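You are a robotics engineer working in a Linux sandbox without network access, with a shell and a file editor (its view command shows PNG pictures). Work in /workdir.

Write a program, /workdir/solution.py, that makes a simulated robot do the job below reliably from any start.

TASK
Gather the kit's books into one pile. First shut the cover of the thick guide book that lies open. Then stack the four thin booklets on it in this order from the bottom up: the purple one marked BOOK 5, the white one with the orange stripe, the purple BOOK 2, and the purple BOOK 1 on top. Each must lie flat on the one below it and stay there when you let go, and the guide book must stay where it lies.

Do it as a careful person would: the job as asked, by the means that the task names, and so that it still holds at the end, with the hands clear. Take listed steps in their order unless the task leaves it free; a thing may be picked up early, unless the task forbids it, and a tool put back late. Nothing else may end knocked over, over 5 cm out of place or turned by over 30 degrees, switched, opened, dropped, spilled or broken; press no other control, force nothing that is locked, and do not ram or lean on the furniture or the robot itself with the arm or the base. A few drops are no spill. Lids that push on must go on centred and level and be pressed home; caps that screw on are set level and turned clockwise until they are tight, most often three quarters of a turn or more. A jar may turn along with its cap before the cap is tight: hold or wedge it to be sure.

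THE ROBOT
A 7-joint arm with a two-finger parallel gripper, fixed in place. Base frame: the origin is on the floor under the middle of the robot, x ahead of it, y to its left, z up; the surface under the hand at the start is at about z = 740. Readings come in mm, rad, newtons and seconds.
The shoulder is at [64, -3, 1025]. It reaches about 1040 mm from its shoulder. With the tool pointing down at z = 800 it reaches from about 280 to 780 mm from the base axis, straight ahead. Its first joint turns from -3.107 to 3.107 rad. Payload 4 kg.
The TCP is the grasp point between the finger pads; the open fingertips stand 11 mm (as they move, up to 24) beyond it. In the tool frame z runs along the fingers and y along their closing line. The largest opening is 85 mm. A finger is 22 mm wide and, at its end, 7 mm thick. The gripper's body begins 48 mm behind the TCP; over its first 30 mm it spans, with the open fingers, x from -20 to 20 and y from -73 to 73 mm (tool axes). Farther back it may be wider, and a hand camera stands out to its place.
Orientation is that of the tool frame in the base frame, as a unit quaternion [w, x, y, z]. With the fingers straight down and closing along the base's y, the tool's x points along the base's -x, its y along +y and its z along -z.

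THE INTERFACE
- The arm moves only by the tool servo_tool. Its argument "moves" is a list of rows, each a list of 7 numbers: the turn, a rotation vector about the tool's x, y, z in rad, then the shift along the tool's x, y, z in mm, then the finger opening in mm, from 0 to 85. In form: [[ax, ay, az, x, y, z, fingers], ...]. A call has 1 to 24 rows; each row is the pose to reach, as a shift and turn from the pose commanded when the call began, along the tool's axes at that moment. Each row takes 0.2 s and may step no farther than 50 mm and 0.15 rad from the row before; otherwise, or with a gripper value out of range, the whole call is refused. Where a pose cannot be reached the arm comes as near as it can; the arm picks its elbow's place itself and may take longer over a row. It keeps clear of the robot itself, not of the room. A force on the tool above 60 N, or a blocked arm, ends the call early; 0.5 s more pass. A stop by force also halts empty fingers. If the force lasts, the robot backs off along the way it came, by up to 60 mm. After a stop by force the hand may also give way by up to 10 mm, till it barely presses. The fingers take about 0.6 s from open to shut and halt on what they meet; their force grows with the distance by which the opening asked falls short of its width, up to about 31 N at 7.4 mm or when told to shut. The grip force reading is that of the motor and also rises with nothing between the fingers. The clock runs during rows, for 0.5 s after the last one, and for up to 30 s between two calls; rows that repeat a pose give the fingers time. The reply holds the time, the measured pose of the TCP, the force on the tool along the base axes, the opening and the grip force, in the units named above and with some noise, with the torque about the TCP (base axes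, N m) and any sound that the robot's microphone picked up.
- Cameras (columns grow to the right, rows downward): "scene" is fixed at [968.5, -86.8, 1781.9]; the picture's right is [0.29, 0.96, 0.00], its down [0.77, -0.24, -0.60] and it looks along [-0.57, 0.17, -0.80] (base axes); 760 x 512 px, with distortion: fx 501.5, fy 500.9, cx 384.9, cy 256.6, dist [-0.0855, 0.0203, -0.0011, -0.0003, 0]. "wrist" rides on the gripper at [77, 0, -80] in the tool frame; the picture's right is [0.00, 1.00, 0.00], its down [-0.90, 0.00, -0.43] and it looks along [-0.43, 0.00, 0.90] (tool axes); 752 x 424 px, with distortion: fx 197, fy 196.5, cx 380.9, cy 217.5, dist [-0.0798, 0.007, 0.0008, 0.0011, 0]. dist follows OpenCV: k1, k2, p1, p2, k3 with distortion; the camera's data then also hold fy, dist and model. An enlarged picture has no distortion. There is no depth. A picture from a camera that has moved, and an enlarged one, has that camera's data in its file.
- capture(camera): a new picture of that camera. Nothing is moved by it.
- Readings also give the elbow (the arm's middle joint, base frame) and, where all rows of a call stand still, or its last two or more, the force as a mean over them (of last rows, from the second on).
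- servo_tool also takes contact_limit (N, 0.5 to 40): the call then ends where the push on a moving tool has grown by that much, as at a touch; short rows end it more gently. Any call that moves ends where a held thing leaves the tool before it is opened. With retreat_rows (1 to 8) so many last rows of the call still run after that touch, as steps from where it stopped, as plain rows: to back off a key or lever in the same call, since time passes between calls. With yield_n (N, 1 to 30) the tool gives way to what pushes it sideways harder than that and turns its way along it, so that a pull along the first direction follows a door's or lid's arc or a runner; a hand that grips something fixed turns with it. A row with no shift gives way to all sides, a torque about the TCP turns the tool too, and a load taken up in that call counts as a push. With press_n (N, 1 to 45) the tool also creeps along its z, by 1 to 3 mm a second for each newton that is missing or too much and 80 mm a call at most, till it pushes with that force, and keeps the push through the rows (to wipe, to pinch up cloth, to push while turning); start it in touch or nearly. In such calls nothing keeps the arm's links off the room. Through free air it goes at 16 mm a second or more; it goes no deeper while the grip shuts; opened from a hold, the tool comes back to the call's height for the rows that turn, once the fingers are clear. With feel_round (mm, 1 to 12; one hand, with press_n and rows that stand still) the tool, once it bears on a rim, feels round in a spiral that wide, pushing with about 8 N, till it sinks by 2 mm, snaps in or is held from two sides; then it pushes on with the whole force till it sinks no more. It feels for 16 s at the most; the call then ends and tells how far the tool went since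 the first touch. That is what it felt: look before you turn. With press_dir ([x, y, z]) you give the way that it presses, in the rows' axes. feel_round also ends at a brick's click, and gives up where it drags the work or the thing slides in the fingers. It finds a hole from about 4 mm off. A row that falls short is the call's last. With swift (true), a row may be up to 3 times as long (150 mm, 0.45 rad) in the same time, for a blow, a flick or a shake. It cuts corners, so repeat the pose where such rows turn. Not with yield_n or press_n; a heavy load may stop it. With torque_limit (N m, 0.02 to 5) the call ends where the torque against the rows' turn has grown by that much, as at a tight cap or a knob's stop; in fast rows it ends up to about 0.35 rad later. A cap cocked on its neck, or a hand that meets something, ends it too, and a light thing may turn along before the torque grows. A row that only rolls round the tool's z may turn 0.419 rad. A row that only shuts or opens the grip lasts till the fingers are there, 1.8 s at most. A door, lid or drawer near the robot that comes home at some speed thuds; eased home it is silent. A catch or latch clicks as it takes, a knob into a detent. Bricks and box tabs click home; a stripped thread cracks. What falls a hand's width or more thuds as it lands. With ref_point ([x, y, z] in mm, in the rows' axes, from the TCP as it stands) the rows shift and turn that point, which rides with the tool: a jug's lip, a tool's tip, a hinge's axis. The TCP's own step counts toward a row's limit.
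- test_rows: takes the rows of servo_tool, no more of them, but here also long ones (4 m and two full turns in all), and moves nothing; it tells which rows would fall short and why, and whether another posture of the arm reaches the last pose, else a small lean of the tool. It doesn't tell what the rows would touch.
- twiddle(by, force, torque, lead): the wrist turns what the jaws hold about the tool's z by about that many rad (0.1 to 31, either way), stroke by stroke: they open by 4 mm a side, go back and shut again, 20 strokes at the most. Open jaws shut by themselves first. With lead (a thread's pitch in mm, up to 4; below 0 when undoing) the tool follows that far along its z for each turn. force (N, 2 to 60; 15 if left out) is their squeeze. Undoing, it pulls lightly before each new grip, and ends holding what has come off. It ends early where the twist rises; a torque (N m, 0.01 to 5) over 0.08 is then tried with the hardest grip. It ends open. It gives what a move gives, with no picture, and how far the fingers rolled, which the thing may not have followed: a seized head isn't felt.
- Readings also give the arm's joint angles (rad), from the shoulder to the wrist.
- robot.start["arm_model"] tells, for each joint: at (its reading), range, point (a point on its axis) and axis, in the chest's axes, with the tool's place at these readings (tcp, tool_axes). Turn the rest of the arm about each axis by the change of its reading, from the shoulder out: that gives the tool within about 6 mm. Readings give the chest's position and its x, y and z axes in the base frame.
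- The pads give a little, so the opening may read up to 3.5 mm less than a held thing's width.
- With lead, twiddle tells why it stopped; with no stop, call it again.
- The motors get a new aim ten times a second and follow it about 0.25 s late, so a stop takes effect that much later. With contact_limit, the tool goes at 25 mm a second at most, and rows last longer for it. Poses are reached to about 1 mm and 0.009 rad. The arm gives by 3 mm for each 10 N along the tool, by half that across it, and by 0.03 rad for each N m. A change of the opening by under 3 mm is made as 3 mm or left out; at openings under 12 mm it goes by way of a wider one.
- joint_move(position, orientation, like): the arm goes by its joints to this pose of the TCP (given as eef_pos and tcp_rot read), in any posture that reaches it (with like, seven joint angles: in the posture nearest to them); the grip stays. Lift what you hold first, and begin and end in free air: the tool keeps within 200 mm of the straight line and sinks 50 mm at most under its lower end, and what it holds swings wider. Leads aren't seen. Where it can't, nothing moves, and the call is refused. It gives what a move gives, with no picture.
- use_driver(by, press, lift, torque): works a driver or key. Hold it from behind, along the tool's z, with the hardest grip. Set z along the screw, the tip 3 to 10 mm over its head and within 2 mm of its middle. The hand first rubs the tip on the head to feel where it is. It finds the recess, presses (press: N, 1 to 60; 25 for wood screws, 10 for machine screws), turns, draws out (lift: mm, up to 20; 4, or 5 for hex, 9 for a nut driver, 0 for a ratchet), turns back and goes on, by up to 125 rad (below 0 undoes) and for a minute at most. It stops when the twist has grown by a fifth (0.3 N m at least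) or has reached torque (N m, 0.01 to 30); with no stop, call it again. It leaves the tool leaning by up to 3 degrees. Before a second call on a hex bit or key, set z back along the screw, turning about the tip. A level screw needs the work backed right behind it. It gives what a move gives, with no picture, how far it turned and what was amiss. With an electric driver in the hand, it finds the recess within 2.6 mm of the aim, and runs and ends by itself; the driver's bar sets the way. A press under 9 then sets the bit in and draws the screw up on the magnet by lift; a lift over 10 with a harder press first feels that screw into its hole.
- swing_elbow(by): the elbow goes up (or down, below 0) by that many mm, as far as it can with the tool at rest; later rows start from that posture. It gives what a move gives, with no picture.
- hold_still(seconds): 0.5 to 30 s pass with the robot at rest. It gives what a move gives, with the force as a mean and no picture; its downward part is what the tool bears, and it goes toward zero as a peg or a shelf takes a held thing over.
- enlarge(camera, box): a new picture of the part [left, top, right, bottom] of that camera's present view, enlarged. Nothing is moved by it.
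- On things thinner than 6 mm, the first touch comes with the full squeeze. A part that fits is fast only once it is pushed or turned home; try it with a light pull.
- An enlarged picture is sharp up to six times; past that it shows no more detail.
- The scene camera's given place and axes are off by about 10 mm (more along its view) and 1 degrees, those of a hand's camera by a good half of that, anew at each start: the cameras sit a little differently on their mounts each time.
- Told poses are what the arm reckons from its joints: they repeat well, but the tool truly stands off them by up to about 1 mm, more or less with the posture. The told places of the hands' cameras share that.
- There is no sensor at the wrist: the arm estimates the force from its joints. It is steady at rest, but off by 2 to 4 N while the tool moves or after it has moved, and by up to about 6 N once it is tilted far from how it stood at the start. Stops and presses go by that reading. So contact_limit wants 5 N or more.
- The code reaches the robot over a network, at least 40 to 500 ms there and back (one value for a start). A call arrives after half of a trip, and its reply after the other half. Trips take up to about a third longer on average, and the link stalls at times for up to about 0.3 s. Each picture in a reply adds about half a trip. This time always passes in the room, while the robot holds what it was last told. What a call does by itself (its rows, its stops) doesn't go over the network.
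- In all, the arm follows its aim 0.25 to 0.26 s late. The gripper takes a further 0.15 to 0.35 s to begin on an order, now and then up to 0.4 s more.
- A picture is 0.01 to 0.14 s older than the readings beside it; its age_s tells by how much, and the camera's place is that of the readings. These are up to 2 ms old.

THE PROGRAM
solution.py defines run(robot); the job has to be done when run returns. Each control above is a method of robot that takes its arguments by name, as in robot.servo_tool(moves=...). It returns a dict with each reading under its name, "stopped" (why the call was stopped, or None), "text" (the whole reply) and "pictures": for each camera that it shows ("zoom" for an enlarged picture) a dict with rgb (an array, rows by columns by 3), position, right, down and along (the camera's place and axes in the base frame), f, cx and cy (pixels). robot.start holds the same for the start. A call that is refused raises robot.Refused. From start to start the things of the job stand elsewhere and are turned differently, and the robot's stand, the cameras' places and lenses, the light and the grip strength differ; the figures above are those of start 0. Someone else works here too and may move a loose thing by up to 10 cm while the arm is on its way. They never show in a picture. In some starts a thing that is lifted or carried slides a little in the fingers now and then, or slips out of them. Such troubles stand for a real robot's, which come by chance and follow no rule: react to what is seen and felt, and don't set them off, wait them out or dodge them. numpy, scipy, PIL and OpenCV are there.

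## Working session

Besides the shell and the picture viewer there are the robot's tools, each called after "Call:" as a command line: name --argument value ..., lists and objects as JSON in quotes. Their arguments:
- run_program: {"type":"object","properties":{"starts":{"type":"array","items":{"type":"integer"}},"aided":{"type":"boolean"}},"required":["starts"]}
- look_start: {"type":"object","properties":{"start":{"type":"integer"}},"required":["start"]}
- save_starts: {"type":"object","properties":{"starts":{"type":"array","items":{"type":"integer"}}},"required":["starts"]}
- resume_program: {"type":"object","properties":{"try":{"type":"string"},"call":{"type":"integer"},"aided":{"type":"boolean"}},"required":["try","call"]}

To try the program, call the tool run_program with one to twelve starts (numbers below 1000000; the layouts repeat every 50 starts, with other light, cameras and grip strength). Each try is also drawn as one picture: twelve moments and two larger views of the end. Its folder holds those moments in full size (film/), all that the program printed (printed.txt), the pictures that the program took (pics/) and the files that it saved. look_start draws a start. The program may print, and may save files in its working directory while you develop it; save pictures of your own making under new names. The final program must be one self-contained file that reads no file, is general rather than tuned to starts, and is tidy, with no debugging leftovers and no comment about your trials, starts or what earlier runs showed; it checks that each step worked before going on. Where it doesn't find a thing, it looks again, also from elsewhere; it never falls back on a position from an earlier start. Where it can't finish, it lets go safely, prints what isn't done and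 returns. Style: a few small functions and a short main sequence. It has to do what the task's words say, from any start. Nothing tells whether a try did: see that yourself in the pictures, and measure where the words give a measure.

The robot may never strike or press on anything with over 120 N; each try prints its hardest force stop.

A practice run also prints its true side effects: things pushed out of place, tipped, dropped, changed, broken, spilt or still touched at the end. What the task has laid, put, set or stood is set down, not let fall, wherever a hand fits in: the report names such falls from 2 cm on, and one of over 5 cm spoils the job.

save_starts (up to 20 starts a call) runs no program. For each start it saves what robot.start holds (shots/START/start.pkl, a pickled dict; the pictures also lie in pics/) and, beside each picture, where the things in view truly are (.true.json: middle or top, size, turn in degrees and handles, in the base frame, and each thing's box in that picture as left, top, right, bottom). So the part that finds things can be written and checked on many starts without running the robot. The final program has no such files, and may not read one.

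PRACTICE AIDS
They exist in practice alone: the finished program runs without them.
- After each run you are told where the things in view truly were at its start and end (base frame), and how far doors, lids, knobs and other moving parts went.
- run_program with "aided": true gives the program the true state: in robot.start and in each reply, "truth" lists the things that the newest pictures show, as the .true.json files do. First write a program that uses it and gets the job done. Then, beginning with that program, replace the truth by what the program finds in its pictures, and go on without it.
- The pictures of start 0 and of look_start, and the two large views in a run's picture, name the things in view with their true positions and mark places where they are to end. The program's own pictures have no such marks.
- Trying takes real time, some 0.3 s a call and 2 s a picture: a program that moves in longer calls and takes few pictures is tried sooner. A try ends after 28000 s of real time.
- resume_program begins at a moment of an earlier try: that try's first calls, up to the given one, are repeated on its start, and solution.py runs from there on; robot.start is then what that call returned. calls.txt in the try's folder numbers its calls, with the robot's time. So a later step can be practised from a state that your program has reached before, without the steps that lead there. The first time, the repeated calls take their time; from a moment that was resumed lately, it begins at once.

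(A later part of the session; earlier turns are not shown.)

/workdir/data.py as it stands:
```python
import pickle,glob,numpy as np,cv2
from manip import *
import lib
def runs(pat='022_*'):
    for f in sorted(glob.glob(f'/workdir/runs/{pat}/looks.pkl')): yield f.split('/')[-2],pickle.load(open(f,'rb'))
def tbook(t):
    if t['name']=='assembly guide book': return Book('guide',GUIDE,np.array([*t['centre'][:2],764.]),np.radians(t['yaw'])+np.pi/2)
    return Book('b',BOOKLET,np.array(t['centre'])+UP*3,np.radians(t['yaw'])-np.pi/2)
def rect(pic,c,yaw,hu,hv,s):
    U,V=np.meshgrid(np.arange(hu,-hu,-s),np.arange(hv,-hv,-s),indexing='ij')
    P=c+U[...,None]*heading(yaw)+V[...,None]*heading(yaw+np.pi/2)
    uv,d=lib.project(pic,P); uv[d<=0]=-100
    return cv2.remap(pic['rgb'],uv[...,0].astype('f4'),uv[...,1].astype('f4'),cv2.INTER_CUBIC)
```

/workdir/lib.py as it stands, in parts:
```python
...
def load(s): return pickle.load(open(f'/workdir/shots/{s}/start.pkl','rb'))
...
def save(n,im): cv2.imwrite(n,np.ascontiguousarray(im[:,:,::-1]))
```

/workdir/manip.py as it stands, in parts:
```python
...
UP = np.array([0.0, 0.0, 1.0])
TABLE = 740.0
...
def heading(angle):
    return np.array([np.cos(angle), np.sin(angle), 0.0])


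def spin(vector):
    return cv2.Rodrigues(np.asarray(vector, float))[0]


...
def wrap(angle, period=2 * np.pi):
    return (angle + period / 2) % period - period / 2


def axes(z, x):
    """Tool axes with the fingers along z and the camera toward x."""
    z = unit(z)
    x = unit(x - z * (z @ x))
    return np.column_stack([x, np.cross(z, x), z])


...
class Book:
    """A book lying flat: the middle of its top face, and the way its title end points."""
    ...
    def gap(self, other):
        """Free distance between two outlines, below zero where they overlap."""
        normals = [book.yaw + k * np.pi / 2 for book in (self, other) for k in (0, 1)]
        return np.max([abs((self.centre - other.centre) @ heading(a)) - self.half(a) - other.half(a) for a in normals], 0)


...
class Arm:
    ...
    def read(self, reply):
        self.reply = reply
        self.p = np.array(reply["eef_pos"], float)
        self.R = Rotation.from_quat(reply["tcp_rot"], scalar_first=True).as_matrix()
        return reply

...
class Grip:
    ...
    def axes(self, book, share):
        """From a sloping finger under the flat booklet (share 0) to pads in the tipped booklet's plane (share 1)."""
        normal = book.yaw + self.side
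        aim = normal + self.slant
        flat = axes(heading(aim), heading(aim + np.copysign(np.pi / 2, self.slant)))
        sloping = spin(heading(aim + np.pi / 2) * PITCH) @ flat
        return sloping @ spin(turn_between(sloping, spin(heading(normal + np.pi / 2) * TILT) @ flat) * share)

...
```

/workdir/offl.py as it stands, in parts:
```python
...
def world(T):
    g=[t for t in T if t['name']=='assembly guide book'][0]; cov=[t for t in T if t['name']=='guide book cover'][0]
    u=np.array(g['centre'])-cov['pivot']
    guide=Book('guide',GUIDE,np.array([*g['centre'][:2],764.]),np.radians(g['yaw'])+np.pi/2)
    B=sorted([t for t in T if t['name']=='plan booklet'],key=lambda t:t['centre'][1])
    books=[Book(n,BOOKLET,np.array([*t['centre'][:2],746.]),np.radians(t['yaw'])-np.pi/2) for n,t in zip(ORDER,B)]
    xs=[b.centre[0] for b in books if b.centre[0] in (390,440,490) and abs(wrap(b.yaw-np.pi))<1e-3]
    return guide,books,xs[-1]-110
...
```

View /workdir/my/t.png

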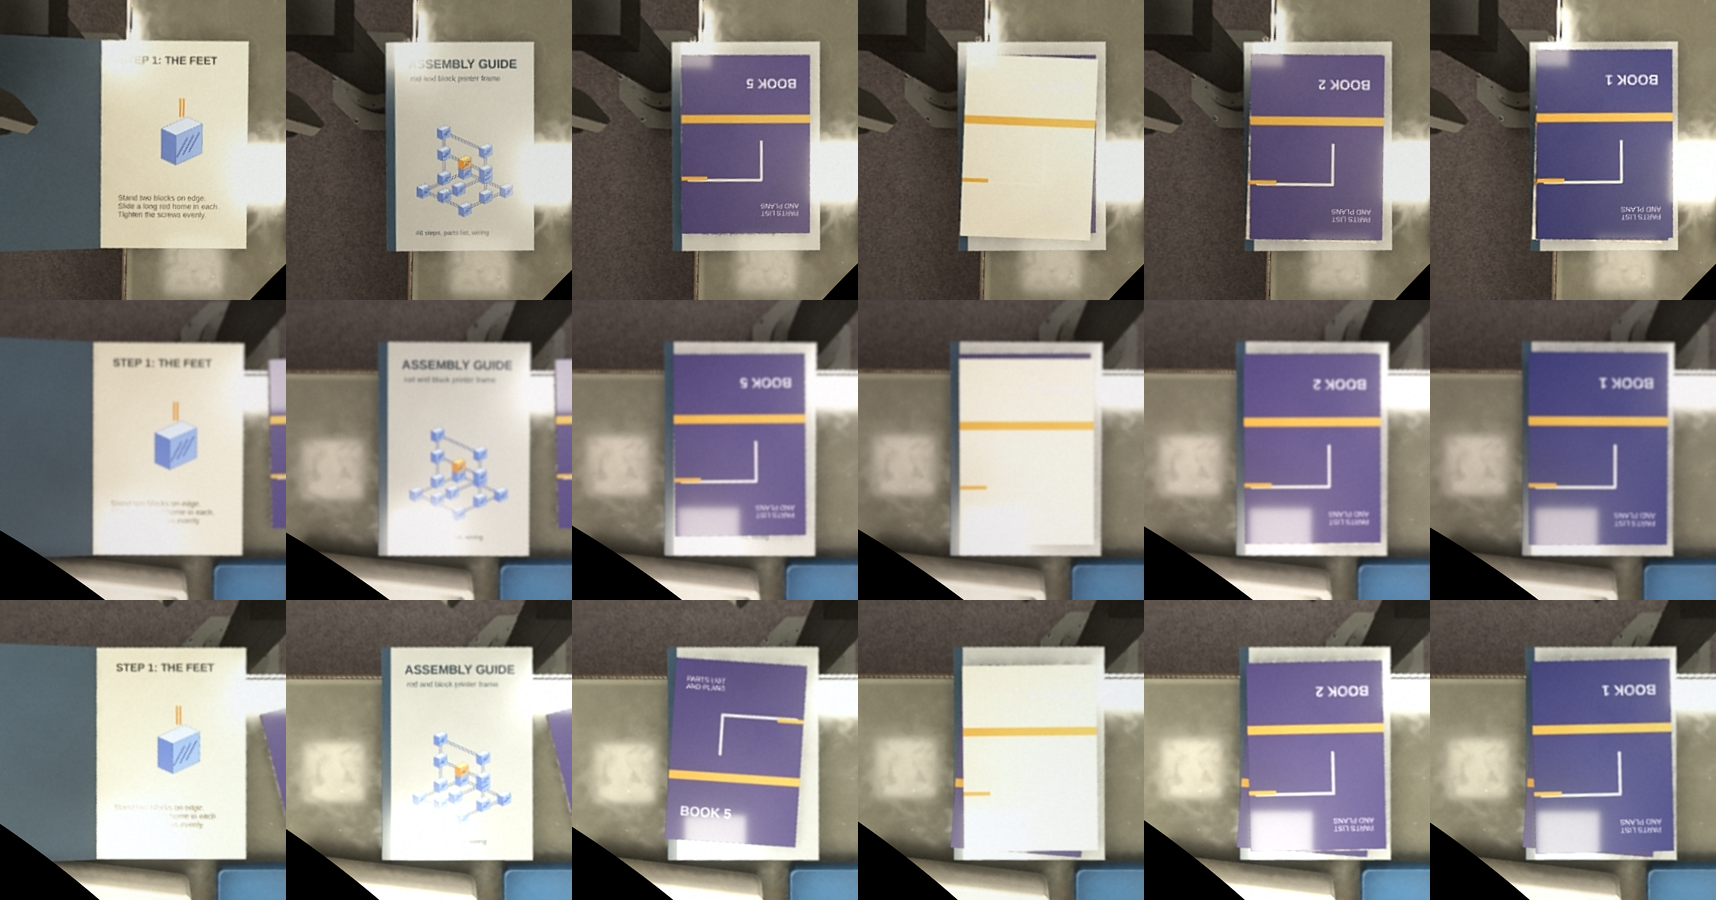

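View /workdir/my/t2.png

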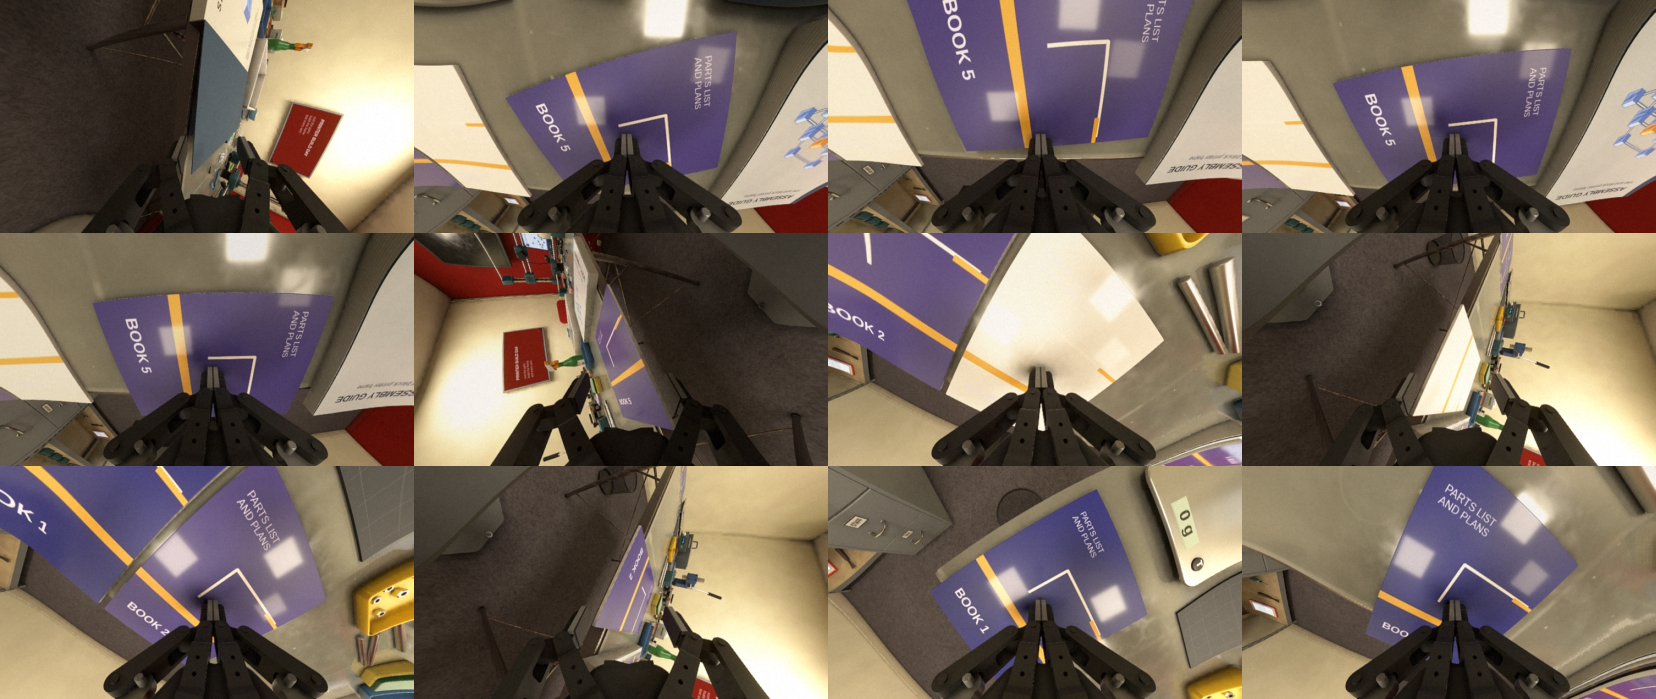

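```bash
cd /workdir; cat > vision.py <<'EOF'
from manip import *

LIGHT, WARM = 0, 1  # brightness, and red against blue
ORANGE = ((WARM, 2, 29.5, 40.5, -90, 90), (WARM, 2, -50, -46, 55, 90))
PURPLE = ((WARM, -1, -125, 125, -90, 90), (LIGHT, 2, -52, -48, -24, 55), (LIGHT, 2, -48, 5, -24, -20), *ORANGE)
WHITE = ((LIGHT, 1, -125, 125, -90, 90), *ORANGE)
OPEN = ((LIGHT, 1, -148.5, 148.5, -105, 105), (WARM, -0.5, -150, 150, 105, 200))
SHUT = ((LIGHT, 1, -148.5, 148.5, -105, 92), (WARM, -0.5, -148.5, 148.5, 92, 105))


def project(picture, points):
    """Pixels of points in the base frame; far off the picture where the camera cannot see them."""
    local = (points - picture["position"]) @ np.column_stack([picture["right"], picture["down"], picture["along"]])
    seen = local[..., 2] > 0.35 * np.linalg.norm(local, axis=-1)
    x, y = (local[..., i] / np.where(seen, local[..., 2], np.inf) for i in (0, 1))
    k1, k2, p1, p2, k3 = picture.get("dist", np.zeros(5))
    r = x * x + y * y
    radial = 1 + r * (k1 + r * (k2 + r * k3))
    u = (x * radial + 2 * p1 * x * y + p2 * (r + 2 * x * x)) * picture["f"] + picture["cx"]
    v = (y * radial + 2 * p2 * x * y + p1 * (r + 2 * y * y)) * picture.get("fy", picture["f"]) + picture["cy"]
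    return np.where(seen[..., None], np.stack([u, v], -1), -100.0)


def ticks(reach, scale):
    return np.arange(-int(reach / scale), int(reach / scale) + 1) * scale


def top_view(picture, centre, yaw, along, across):
    """LIGHT and WARM on a level grid round a point, with NaN where the picture does not show it."""
    points = centre + along[:, None, None] * heading(yaw) + across[:, None] * heading(yaw + np.pi / 2)
    r, g, b = np.log(picture["rgb"].astype(np.float32) + 10).transpose(2, 0, 1)
    return cv2.remap(np.dstack([g, r - b]), project(picture, points).astype(np.float32), None, cv2.INTER_LINEAR,
                     borderValue=(np.nan, np.nan))


def slopes(view, scale):
    """The view's gradients along its two axes, levelled so that every clear edge counts about one."""
    blur = max(1.5 / scale, 0.8)
    gradient = np.array(np.gradient(ndimage.gaussian_filter(view, (blur, blur, 0)), axis=(0, 1)))
    return np.nan_to_num(gradient / np.sqrt((gradient**2).sum(0) + (0.06 / blur) ** 2))


def stencil(pattern, turn, steps):
    """A pattern drawn on a square grid."""
    u = steps[:, None] * np.cos(turn) + steps * np.sin(turn)
    v = steps * np.cos(turn) - steps[:, None] * np.sin(turn)
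    scale = steps[1] - steps[0]
    drawn = np.zeros((*u.shape, 2), np.float32)
    for channel, weight, u0, u1, v0, v1 in pattern:
        drawn[..., channel] += weight * np.prod([np.clip((w - low) / scale + 0.5, 0, 1) - np.clip((w - high) / scale + 0.5, 0, 1)
                                                 for w, low, high in ((u, u0, u1), (v, v0, v1))], 0)
    return drawn


def match(picture, pattern, centre, yaws, reach, scale):
    """For each shift within reach, the best of the yaws and the share of the pattern's edges that the picture shows there."""
    radius = max(np.hypot(max(-u0, u1), max(-v0, v1)) for _, _, u0, u1, v0, v1 in pattern) + 2 * scale
    steps, shifts = ticks(radius, scale), ticks(reach[0], scale)
    grid = [ticks(steps[-1] + ticks(r, scale)[-1], scale) for r in reach]
    along, across = slopes(top_view(picture, centre, 0, *grid), scale)
    sources = -(np.gradient(along, axis=0) + np.gradient(across, axis=1))
    length = sum(abs(weight) * 2 * (u1 - u0 + v1 - v0) for _, weight, u0, u1, v0, v1 in pattern) / scale
    scores = np.array([cv2.matchTemplate(sources, stencil(pattern, yaw, steps), cv2.TM_CCORR) for yaw in yaws])
    return scores / length


def best(picture, pattern, centre, yaws, reach, scale):
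    scores = match(picture, pattern, centre, yaws, (reach, reach), scale)
    k, i, j = np.unravel_index(scores.argmax(), scores.shape)
    shifts = ticks(reach, scale)
    return scores.max(), centre + [shifts[i], shifts[j], 0], yaws[k]
EOF
cat > t1.py <<'EOF'
from data import *
from vision import *
import time
acc=[];accw=[];accg=[];acco=[]
OUT=((WARM,-1,-125,125,-90,90),); OUTW=((LIGHT,1,-125,125,-90,90),)
t0=time.time()
for n,L in runs():
    for d in L:
        if d['tag']!='look' : continue
        if d['name']=='guide':
            g=[tbook(t) for t in d['truth'] if t['name']=='assembly guide book'][0]
            op=[t for t in d['truth'] if 'cover' in t['name']][0]['now']>90
            s,c,y=best(d['pic'],OPEN if op else SHUT,g.centre-UP*2*op,g.yaw+np.radians(np.arange(-1.5,1.6,.5)),14,1.)
            (acco if op else accg).append(rect(d['pic'],c,y,160,120,.5)); print(n,op,round(s,2),np.round(c-g.centre))
            continue
        if d['name'] not in('BOOK 5','white booklet'): continue
        b=min([tbook(t) for t in d['truth'] if t['name']=='plan booklet'],key=lambda b:np.linalg.norm(b.centre-d['prior'][0]))
        if b.centre[2]>750: continue
        s,c,y=best(d['pic'],OUT if d['name'][0]=='B' else OUTW,b.centre,b.yaw+np.radians(np.arange(-1.5,1.6,.5)),14,1.)
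        (acc if d['name'][0]=='B' else accw).append(rect(d['pic'],c,y,160,120,.5))
print(time.time()-t0,len(acc))
A=[np.median(a,0) for a in (acc,accw,acco,accg)]
pickle.dump(A,open('my/avg.pkl','wb'))
lib.save('my/t.png',np.hstack(A).astype('u1'))
def cross(p,x):
    h=(np.percentile(p,10)+p.max())/2; i=np.flatnonzero(np.diff((p>h).astype(int))); return np.round([x[k]+(x[k+1]-x[k])*(h-p[k])/(p[k+1]-p[k]) for k in i],1)
u=np.arange(160,-160,-.5); v=np.arange(120,-120,-.5)
P=A[0]; W=P[...,0]-P[...,2]; G=P[...,1]
m=lambda a,lo,hi:(a>lo)&(a<hi)
print('stripe',cross(W[m(u,0,60)][:,m(v,-60,60)].mean(1),u[m(u,0,60)]))
print('mark u',cross(W[m(u,-70,-30)][:,m(v,62,85)].mean(1),u[m(u,-70,-30)]),'v',cross(W[m(u,-49,-46)][:,m(v,30,88)].mean(0),v[m(v,30,88)]))
print('L u',cross(G[m(u,-70,-30)][:,m(v,-10,40)].mean(1),u[m(u,-70,-30)]),'v',cross(G[m(u,-53,-50)][:,m(v,-50,88)].mean(0),v[m(v,-50,88)]))
print('L2 v',cross(G[m(u,-40,0)][:,m(v,-40,0)].mean(0),v[m(v,-40,0)]),'u',cross(G[m(u,-70,25)][:,m(v,-24,-21)].mean(1),u[m(u,-70,25)]))
P=A[1]; W=P[...,0]-P[...,2]
print('w stripe',cross(W[m(u,0,60)][:,m(v,-60,60)].mean(1),u[m(u,0,60)]))
print('w mark u',cross(W[m(u,-70,-30)][:,m(v,62,85)].mean(1),u[m(u,-70,-30)]),'v',cross(W[m(u,-49,-46)][:,m(v,30,88)].mean(0),v[m(v,30,88)]))
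EOF
python t1.py
```

```text
022_start0 True 0.65 [ 3.  9. -2.]
022_start0 False 0.69 [3. 8. 0.]
022_start1 True 0.74 [-2. -6. -2.]
022_start1 False 0.81 [-2. -6.  0.]
022_start17 True 0.76 [ 4. -1. -2.]
022_start17 False 0.81 [ 5. -2.  0.]
022_start2 True 0.66 [-4.  3. -2.]
022_start2 False 0.68 [-4.  3.  0.]
022_start3 True 0.65 [-4. -1. -2.]
022_start3 False 0.7 [-4. -2.  0.]
022_start30 True 0.77 [ 3.  0. -2.]
022_start30 False 0.82 [ 3. -1.  0.]
19.48414659500122 16
stripe [40.3 28.6]
mark u [-44.  -51.5] v [53.3]
L u [-47.5 -52. ] v [ 80.1 -22.7]
L2 v [-19.5 -24. ] u [  4.7 -51.2]
w stripe [40.2 28.9]
w mark u [-44.7 -50.8] v [54.]
```

View /workdir/my/t.png

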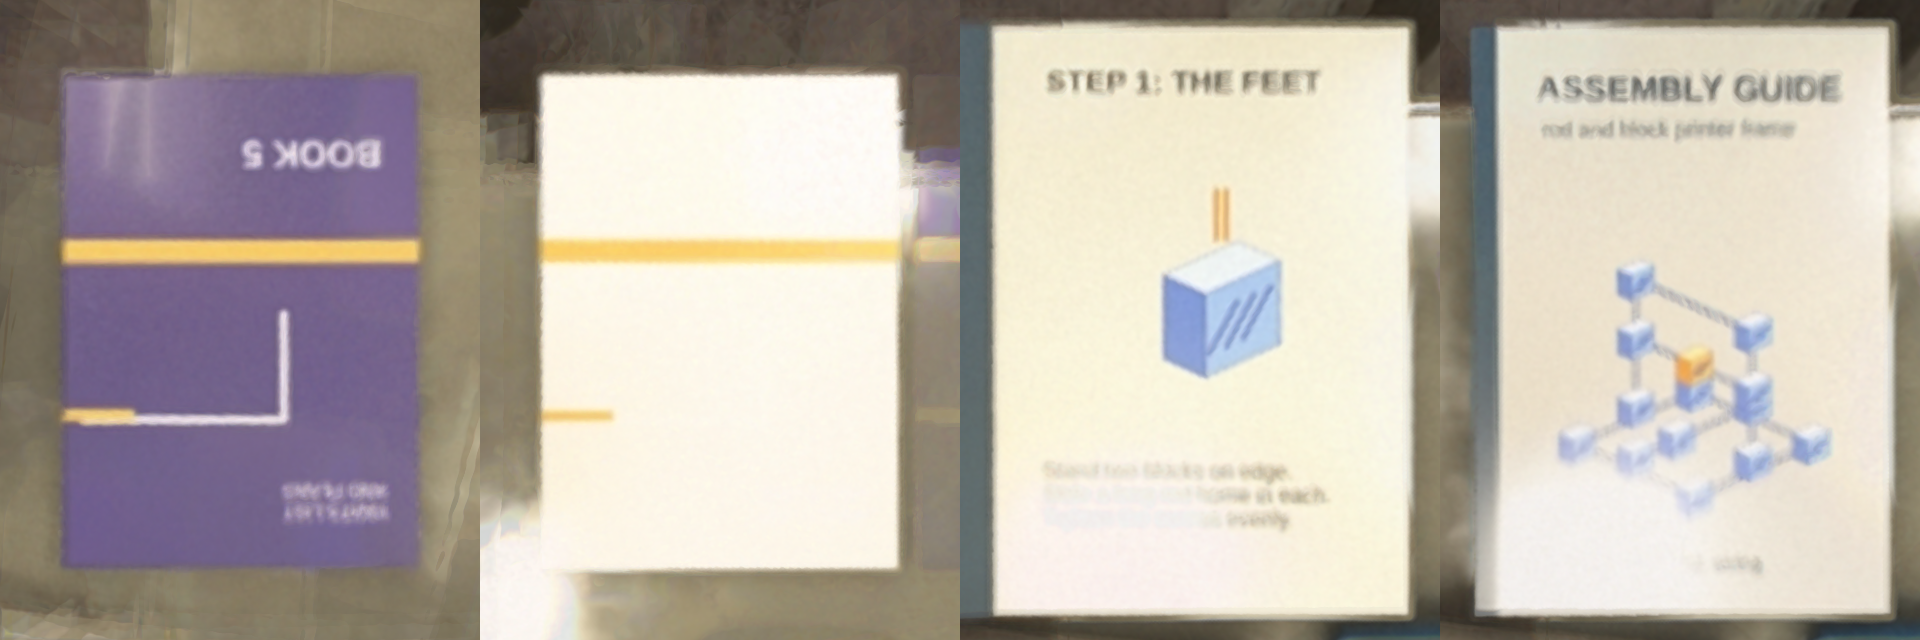

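```bash
cd /workdir; python - <<'EOF'
import re
s=open('vision.py').read()
a=s.index('ORANGE ='); b=s.index('WHITE =')
s=s[:a]+'''ORANGE = ((WARM, 2, 29, 40, -90, 90), (WARM, 2, -50.5, -44.5, 54, 90))
PURPLE = ((WARM, -1, -125, 125, -90, 90), (LIGHT, 2, -52, -47.5, -24, 80), (LIGHT, 2, -47.5, 5, -24, -19.5), *ORANGE)
'''+s[b:]
a=s.index('def stencil'); b=s.index('def match')
s=s[:a]+'''def stencil(pattern, yaw, steps):
    """A pattern drawn on a square grid, turned by the yaw."""
    def cover(low, high):
        return np.interp(steps, np.add.outer([low, high], np.array([-0.5, 0.5]) * (steps[1] - steps[0])).ravel(), [0, 1, 1, 0])
    drawn = np.zeros((len(steps), len(steps), 2), np.float32)
    for channel, weight, u0, u1, v0, v1 in pattern:
        drawn[..., channel] += weight * np.outer(cover(u0, u1), cover(v0, v1))
    return cv2.warpAffine(drawn, cv2.getRotationMatrix2D((len(steps) // 2,) * 2, np.degrees(yaw), 1), drawn.shape[:2])


'''+s[b:]
open('vision.py','w').write(s)
EOF
cat > t2.py <<'EOF'
from data import *
from vision import *
import time,collections
acc=collections.defaultdict(list)
t0=time.time()
for n,L in runs():
    for d in L:
        if d['tag']=='survey' or d['name'][0]!='B': continue
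        if d['tag']=='confirm' and d['w']>20: continue
        T=[tbook(t) for t in d['truth'] if t['name']=='plan booklet']
        b=min(T,key=lambda b:np.linalg.norm((b.centre-d['prior'][0])*[1,1,20]))
        s,c,y=best(d['pic'],PURPLE,b.centre,b.yaw+np.radians(np.arange(-1.5,1.6,.5)),14,1.)
        acc[d['name'],d['tag']].append(rect(d['pic'],c+heading(y)*84-heading(y+np.pi/2)*35,y+np.pi,16,46,.25))
        acc[d['tag']].append(s)
print(time.time()-t0, np.round(np.sort(acc['look']),2), np.round(np.sort(acc['confirm']),2))
A={k:np.median(v,0) for k,v in acc.items() if len(k)==2}
pickle.dump(A,open('my/dig.pkl','wb'))
lib.save('my/t.png',np.vstack([np.hstack([A[n,t] for n in ('BOOK 1','BOOK 2','BOOK 5')]) for t in ('look','confirm')]).astype('u1'))
EOF
python t2.py
```

```text
27.988911867141724 [0.66 0.67 0.68 0.68 0.69 0.69 0.71 0.71 0.71 0.73 0.73 0.73 0.74 0.74
 0.76 0.76 0.77 0.78 0.78 0.78 0.78 0.78 0.78 0.78 0.78 0.79 0.79 0.79
 0.79 0.79 0.79 0.8  0.8  0.8  0.8  0.8  0.8  0.8  0.8  0.81 0.81 0.81
 0.82 0.82 0.82 0.83 0.83 0.83 0.84 0.84 0.84 0.84 0.84 0.84 0.84 0.84
 0.84 0.85 0.85 0.85 0.85 0.86 0.86 0.86 0.86 0.88] [0.33 0.35 0.35 0.37 0.42 0.43 0.45 0.45 0.5  0.52 0.53 0.54 0.54 0.56
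 0.56 0.58 0.59 0.6  0.6  0.6  0.62 0.62 0.63 0.65 0.65 0.66 0.66 0.69
 0.69 0.74]
```

View /workdir/my/t.png

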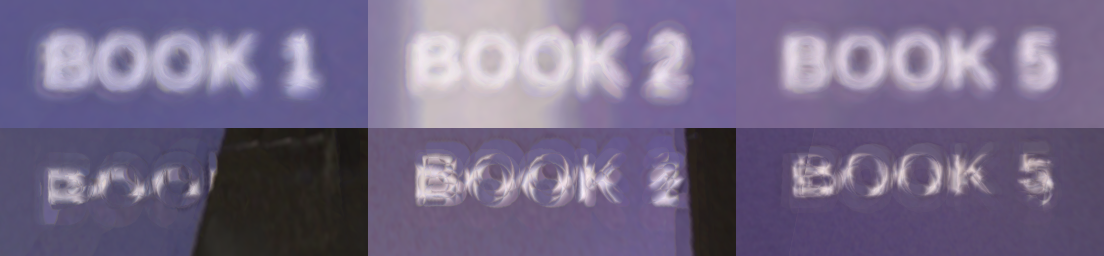

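```bash
cd /workdir; cat >> vision.py <<'EOF'


DIGITS = {
    "BOOK 1": "..###.. .####.. ##.##.. ...##.. ...##.. ...##.. ...##.. ...##.. ...##.. #######",
    "BOOK 2": ".#####. ##...## ##...## .....## ....### ..###.. .###... ###.... ##..... #######",
    "BOOK 5": "####### ##..... ##..... ######. ##...## .....## .....## ##...## ###.### .#####.",
}


def read_title(picture, centre, yaw, blur=2.5, hp=6):
    """How much the digit of a purple booklet's title looks like each of the known ones."""
    def strokes(image, blur):
        return ndimage.gaussian_filter(image, blur) - ndimage.gaussian_filter(image, hp)
    place = centre + heading(yaw) * 83.6 - heading(yaw + np.pi / 2) * 6
    view = np.nan_to_num(top_view(picture, place, yaw, ticks(13, 0.48), ticks(10.5, 0.48))[..., LIGHT])
    out={}
    for name, rows in DIGITS.items():
        digit = np.pad(np.kron([[mark == "#" for mark in row] for row in rows.split()], np.ones((3, 3), np.float32)), 3)
        out[name]=cv2.matchTemplate(strokes(view, 0), strokes(digit, blur), cv2.TM_CCOEFF_NORMED).max()
    return out
EOF
cat > t3.py <<'EOF'
from data import *
from vision import *
import time,collections,os
if not os.path.exists('my/fits.pkl'):
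  F=[]
  for n,L in runs('0[12][249]_*'):
    for i,d in enumerate(L):
        if d['tag']!='look' or d['name'][0]!='B': continue
        T=[tbook(t) for t in d['truth'] if t['name']=='plan booklet']
        b=min(T,key=lambda b:np.linalg.norm((b.centre-d['prior'][0])*[1,1,20]))
        s,c,y=best(d['pic'],PURPLE,b.centre,b.yaw+np.radians(np.arange(-1,1.1,.5)),14,1.5)
        F.append((n,i,d['name'],d['pic'],s,c,y))
  pickle.dump(F,open('my/fits.pkl','wb'))
F=pickle.load(open('my/fits.pkl','rb'))
for blur,hp in ((2.5,6),(2.5,4),(2,10),(3,6),(2,5)):
    M=[];B=[]
    for n,i,name,pic,s,c,y in F:
        r=read_title(pic,c,y,blur,hp); o=max(v for k,v in r.items() if k!=name)
        M.append(r[name]-o); B.append(r[name])
    M=np.array(M); k=np.argsort(M)[:10]
    print(blur,hp,len(M),np.round(np.percentile(M,[10,50]),2),[(F[j][2][-1],round(float(M[j]),2),round(float(B[j]),2)) for j in k])
lib.save('my/t.png',np.vstack([np.hstack([rect(F[j][3],F[j][5]+heading(F[j][6])*84-heading(F[j][6]+np.pi/2)*25,F[j][6]+np.pi,16,36,.33) for j in k[a:a+5]]) for a in (0,5)]))
EOF
python t3.py
```

```text
2.5 6 127 [0.07 0.19] [('2', -0.11, 0.62), ('2', -0.04, 0.68), ('2', -0.04, 0.7), ('2', -0.03, 0.68), ('2', -0.01, 0.67), ('2', 0.0, 0.7), ('2', 0.0, 0.68), ('2', 0.02, 0.73), ('2', 0.04, 0.74), ('2', 0.05, 0.67)]
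2.5 4 127 [0.11 0.2 ] [('2', -0.03, 0.58), ('2', 0.0, 0.63), ('2', 0.04, 0.67), ('2', 0.06, 0.64), ('1', 0.06, 0.42), ('2', 0.06, 0.69), ('2', 0.06, 0.63), ('2', 0.09, 0.73), ('2', 0.1, 0.67), ('5', 0.1, 0.66)]
2 10 127 [-0.01  0.11] [('2', -0.16, 0.61), ('2', -0.1, 0.68), ('2', -0.08, 0.68), ('2', -0.06, 0.69), ('2', -0.06, 0.68), ('2', -0.05, 0.67), ('5', -0.04, 0.63), ('5', -0.04, 0.63), ('2', -0.04, 0.69), ('2', -0.04, 0.72)]
3 6 127 [0.08 0.21] [('2', -0.11, 0.66), ('2', -0.04, 0.72), ('2', -0.04, 0.7), ('2', -0.01, 0.71), ('2', -0.01, 0.7), ('2', 0.01, 0.74), ('2', 0.01, 0.71), ('2', 0.02, 0.75), ('2', 0.05, 0.76), ('2', 0.06, 0.71)]
2 5 127 [0.09 0.18] [('2', -0.07, 0.56), ('2', -0.02, 0.62), ('2', 0.0, 0.65), ('2', 0.02, 0.67), ('2', 0.02, 0.62), ('2', 0.03, 0.63), ('2', 0.05, 0.65), ('2', 0.05, 0.71), ('1', 0.08, 0.44), ('2', 0.08, 0.61)]
```

View /workdir/my/t.png

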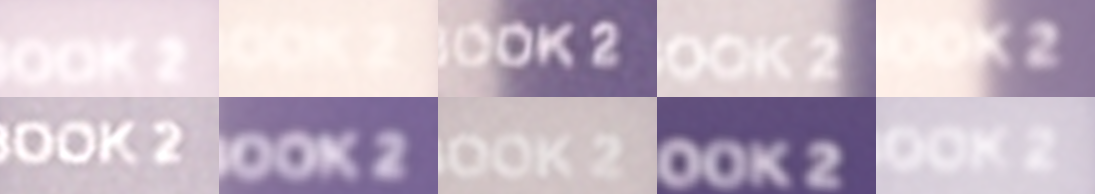

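```bash
cd /workdir; python - <<'EOF'
s=open('vision.py').read()
a=s.index('def match'); 
s=s[:a]+'''def match(picture, pattern, centre, yaws, reach, scale):
    """For each yaw and each shift within reach, the share of the pattern's edges that the picture shows there."""
    radius = max(np.hypot(max(-u0, u1), max(-v0, v1)) for _, _, u0, u1, v0, v1 in pattern)
    steps = ticks(radius + 2 * scale, scale)
    along, across = slopes(top_view(picture, centre, 0, *[ticks(steps[-1] + r, scale) for r in reach]), scale)
    sources = -np.gradient(along, axis=0) - np.gradient(across, axis=1)
    length = sum(abs(weight) * 2 * (u1 - u0 + v1 - v0) for _, weight, u0, u1, v0, v1 in pattern) / scale
    return np.array([cv2.matchTemplate(sources, stencil(pattern, yaw, steps), cv2.TM_CCORR) for yaw in yaws]) / length


def peaks(picture, pattern, centre, yaws, reach, scale, count=1):
    """The best matches that lie apart from each other, as score, place and yaw."""
    scores = match(picture, pattern, centre, yaws, reach, scale)
    top = scores.max(0)
    shifts = (np.stack(np.indices(top.shape), -1) - np.array(top.shape) // 2) * scale
    found = []
    for _ in range(count):
        at = np.unravel_index(top.argmax(), top.shape)
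        found.append((top[at], centre + [*shifts[at], 0], yaws[scores[:, at[0], at[1]].argmax()]))
        top[np.linalg.norm(shifts - shifts[at], axis=-1) < 140] = 0
    return found


def search(picture, pattern, centre, reach, count=1, least=0.5):
    """Finds a pattern, turned any way, in the level plane round a point."""
    rough = peaks(picture, pattern, centre, np.radians(np.arange(0, 360, 4)), reach, 4.0, count)
    fine = [peaks(picture, pattern, place, yaw + np.radians(np.arange(-3, 3.1, 0.5)), (9, 9), 1.5)[0]
            for score, place, yaw in rough if score > 0.6 * least]
    return [found for found in fine if found[0] > least]


def corrected(picture, error):
    """The picture with its camera turned and shifted on its mount, in the tool's axes."""
    tool = picture["tool"]
    turn = tool @ spin(error[:3]) @ tool.T
    return {**picture, "position": picture["position"] + tool @ error[3:],
            **{axis: turn @ picture[axis] for axis in ("right", "down", "along")}}


def mount_error(sightings):
    """The camera's error on its mount that best brings together the places where one thing was seen in several pictures."""
    def landing(error, picture, place):
        true = corrected(picture, error)
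        ray = sum(true[axis] * (picture[axis] @ (place - picture["position"])) for axis in ("right", "down", "along"))
        return true["position"] + ray * (place[2] - true["position"][2]) / ray[2]

    spread = np.repeat([0.008, 5.0], 3)
    pairs = [(a, b) for a, b in itertools.combinations(sightings, 2) if np.linalg.norm(a[1] - b[1]) < 40]

    def misfit(error):
        return np.concatenate([error, *[(landing(error * spread, *a) - landing(error * spread, *b))[:2] / 2.5 for a, b in pairs]])
    return optimize.least_squares(misfit, np.zeros(6), loss="soft_l1").x * spread


def table_edge(pictures, books):
    """The x at which the dark floor gives way to the table, beside the books."""
    middle = np.mean([book.centre for book in books], 0) * [1, 1, 0] + [-90, 0, TABLE]
    along, across = ticks(90, 1.5), ticks(1000, 1.5)
    points = middle + along[:, None, None] * heading(0) + across[:, None] * heading(np.pi / 2)
    bare = np.all([book.gap(Book("", (0, 0), points, 0)) > 15 for book in books], 0)
    steps = sum((slopes(top_view(picture, middle, 0, along, across), 1.5)[0, ..., LIGHT] * bare).sum(1) for picture in pictures)
    return middle[0] + along[steps.argmax()], steps, middle[0]+along
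'''+s[s.index('\n\nDIGITS'):]
open('vision.py','w').write(s)
EOF
cat > t4.py <<'EOF'
from data import *
from vision import *
import time,collections,os
from offl import world
R={}
for n,L in runs('*'):
    S=[{**d['pic'],'tool':d['R']} for d in L if d['tag']=='survey']
    if not S or n[:3]=='012' and n[-1]=='0' or n in('014_start0','019_start0','019_start17','019_start30'): continue
    T={}
    for d in L[:4]: T.update({(t['name'],tuple(t['centre'])):t for t in d['truth']})
    g,B,edge=world(list(T.values()))
    t0=time.time(); sg=[]; out=[]
    for pic in S:
        for nm,pat,z,cnt,tr in (('P',PURPLE,746,4,[B[0],B[2],B[3]]),('W',WHITE,746,2,[B[1]]),('G',OPEN,762,2,[g])):
            for s,c,y in search(pic,pat,np.array([430,np.clip(pic['position'][1],-400,500),z]),(180,600),cnt,.35):
                b=min(tr,key=lambda b:np.linalg.norm(b.centre-c)); e=np.linalg.norm(b.centre-c); ok=e<30 and abs(wrap(y-b.yaw))<.1
                out.append('%s%s%.0f'%(nm,'' if ok else '!',s*100))
                if ok and s>.5: sg.append((pic,c))
        out.append('|')
    t1=time.time()
    err=mount_error(sg); R[n]=err
    e,st,xs=table_edge([corrected(p,err) for p in S],[g,*B])
    print(n,' '.join(out),'%.0fs %.1f'%(t1-t0,time.time()-t1),np.round(np.degrees(err[:3]),2),np.round(err[3:],1),'edge %.1f'%(e-edge),'%.0f %.0f'%(st.max(),st[abs(xs-e)>10].max()))
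pickle.dump(R,open('my/err.pkl','wb'))
EOF
python t4.py
```

```text
012_start8 P81 P72 P67 P!38 W73 W!47 G!53 | P75 P77 P63 P!40 W80 W!50 G67 G!39 | P71 W!41 G60 | P58 P!42 W79 G64 G!37 | 24s 0.9 [-0.14 -0.18  0.32] [-4.  -2.5  6.7] edge -1.2 745 548
014_start27 P76 P82 P73 P!41 W78 W!49 | P78 P76 P!42 W79 W!50 G68 | P70 W!40 W!40 G57 | P76 P!46 W83 W!50 G53 | 24s 0.9 [-0.17  0.13  0.08] [-3.8 -0.8  7.8] edge 5.4 837 219
019_start9 P86 P78 P68 P!44 W74 W!54 G!51 G!35 | P85 P84 P73 P!52 W91 W!51 G73 G!40 | P80 P!43 W84 W!50 G77 G!38 | P73 P!51 P41 W91 W!46 G73 G!39 | 24s 0.8 [-0.67  0.09 -0.  ] [ 1.8  5.6 -4.4] edge 10.6 270 240
022_start0 P86 P76 P77 P!48 W87 W!47 G!45 | P82 P78 P55 P!50 W84 W!53 G67 G!41 | P73 W!41 G74 | P78 P!39 W63 W!42 G61 | 24s 0.8 [-0.07  0.6  -0.24] [ 1.   8.4 -5.1] edge 9.6 785 146
022_start1 P82 P74 P70 P!37 W75 W!45 G!53 | P78 P79 P71 P!44 W84 W!52 G65 G!54 | P73 P!38 W79 W!40 G74 | P70 P!43 W84 W!40 G72 | 23s 0.8 [ 0.67 -0.05 -0.28] [-3.7 -3.   2.4] edge 8.9 405 251
022_start17 P74 P82 P73 P!43 W80 W!44 G!47 | P83 P80 P78 P!46 W79 W!46 G72 G!54 | P68 W!44 W!40 G73 G!35 | P76 P!43 W74 W!40 G66 | 24s 0.7 [-0.04 -0.02 -0.04] [-2.6  1.9 -0.6] edge 8.8 572 321
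022_start2 P82 P76 P69 P!44 W78 W!48 G!51 | P75 P73 P75 P!49 W84 W!49 G74 | P67 W!40 G66 | P70 P!43 W70 W!44 G73 | 24s 0.8 [ 0.38  0.09 -0.2 ] [ 3.3  4.3 -3.4] edge 7.8 591 228
022_start3 P81 P76 P69 P!47 W78 W!51 G!47 | P78 P79 P71 P!51 W85 W!55 G77 G!49 | P75 W!50 W!36 G71 | P68 P!52 W85 G71 | 25s 0.8 [ 0.23  0.05 -0.14] [ 3.  -2.  -7.4] edge 2.3 850 246
022_start30 P82 P77 P72 P!45 W76 W!53 G!48 G!36 | P83 P83 P79 P!50 W87 W!48 G77 G!51 | P73 P!43 W77 W!41 G74 | P75 P!48 P37 W82 W!36 G69 G!35 | 25s 0.6 [ 0.47 -0.05  0.06] [ 1.1  5.  -4.5] edge 12.2 715 611
```

```bash
cd /workdir; cat > t5.py <<'EOF'
from data import *
from vision import *
from offl import world
R=pickle.load(open('my/err.pkl','rb')); rows=[]
for n,L in runs('*'):
    if n not in R: continue
    S=[corrected({**d['pic'],'tool':d['R']},R[n]) for d in L if d['tag']=='survey']
    T={}
    for d in L[:4]: T.update({(t['name'],tuple(t['centre'])):t for t in d['truth']})
    g,B,edge=world(list(T.values()))
    r=[]
    for p in (S[1],S[2]):
        im=lib.top(p,740,edge-40,edge+50,*((-200,400) if p is S[1] else (-900,-300)),.7).copy()
        for c in range(0,im.shape[1],40): im[57,c:c+8]=(255,0,0)
        r.append(im)
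    rows.append(np.hstack(r))
    E=[]
    for d in L:
        if d['tag']!='look': continue
        p=corrected({**d['pic'],'tool':d['R']},R[n])
        if d['name']=='guide':
            b=[tbook(t) for t in d['truth'] if t['name']=='assembly guide book'][0]; op=[t for t in d['truth'] if 'cover' in t['name']][0]['now']>90
            pat=OPEN if op else SHUT; b.centre[2]-=2*op
        else:
            b=min([tbook(t) for t in d['truth'] if t['name']=='plan booklet'],key=lambda b:np.linalg.norm((b.centre-d['prior'][0])*[1,1,20])); pat=PURPLE if d['name'][0]=='B' else WHITE
        s,c,y=peaks(p,pat,b.centre+[.3,.6,0],b.yaw+np.radians(np.arange(-1.5,1.6,.5)),(9,9),1.5)[0]
        E.append([*(c-b.centre)[:2],np.degrees(y-b.yaw),s])
    E=np.array(E); print(n,np.round(E.mean(0),1),np.round(abs(E[:,:3]).max(0),1),E[:,3].min().round(2))
lib.save('my/t.png',np.vstack(rows))
EOF
python t5.py
```

```text
012_start8 [-0.9 -1.   0.   0.8] [6.3 2.4 0.5] 0.67
014_start27 [-0.3 -1.5 -0.2  0.8] [3.3 2.4 1. ] 0.66
019_start9 [-0.6 -1.1  0.2  0.8] [1.2 2.4 1. ] 0.67
022_start0 [ 0.  -0.9 -0.2  0.8] [1.2 2.4 1. ] 0.69
022_start1 [-2.   1.3 -0.   0.8] [2.7 2.1 1. ] 0.68
022_start17 [ 0.4 -0.9  0.1  0.8] [1.8 2.4 0.5] 0.68
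022_start2 [-1.7 -0.7 -0.   0.8] [2.7 0.9 1. ] 0.64
022_start3 [-0.4 -0.5 -0.   0.8] [1.2 0.9 1. ] 0.72
022_start30 [ 1.7 -0.5 -0.   0.8] [1.8 2.4 0.5] 0.7
```

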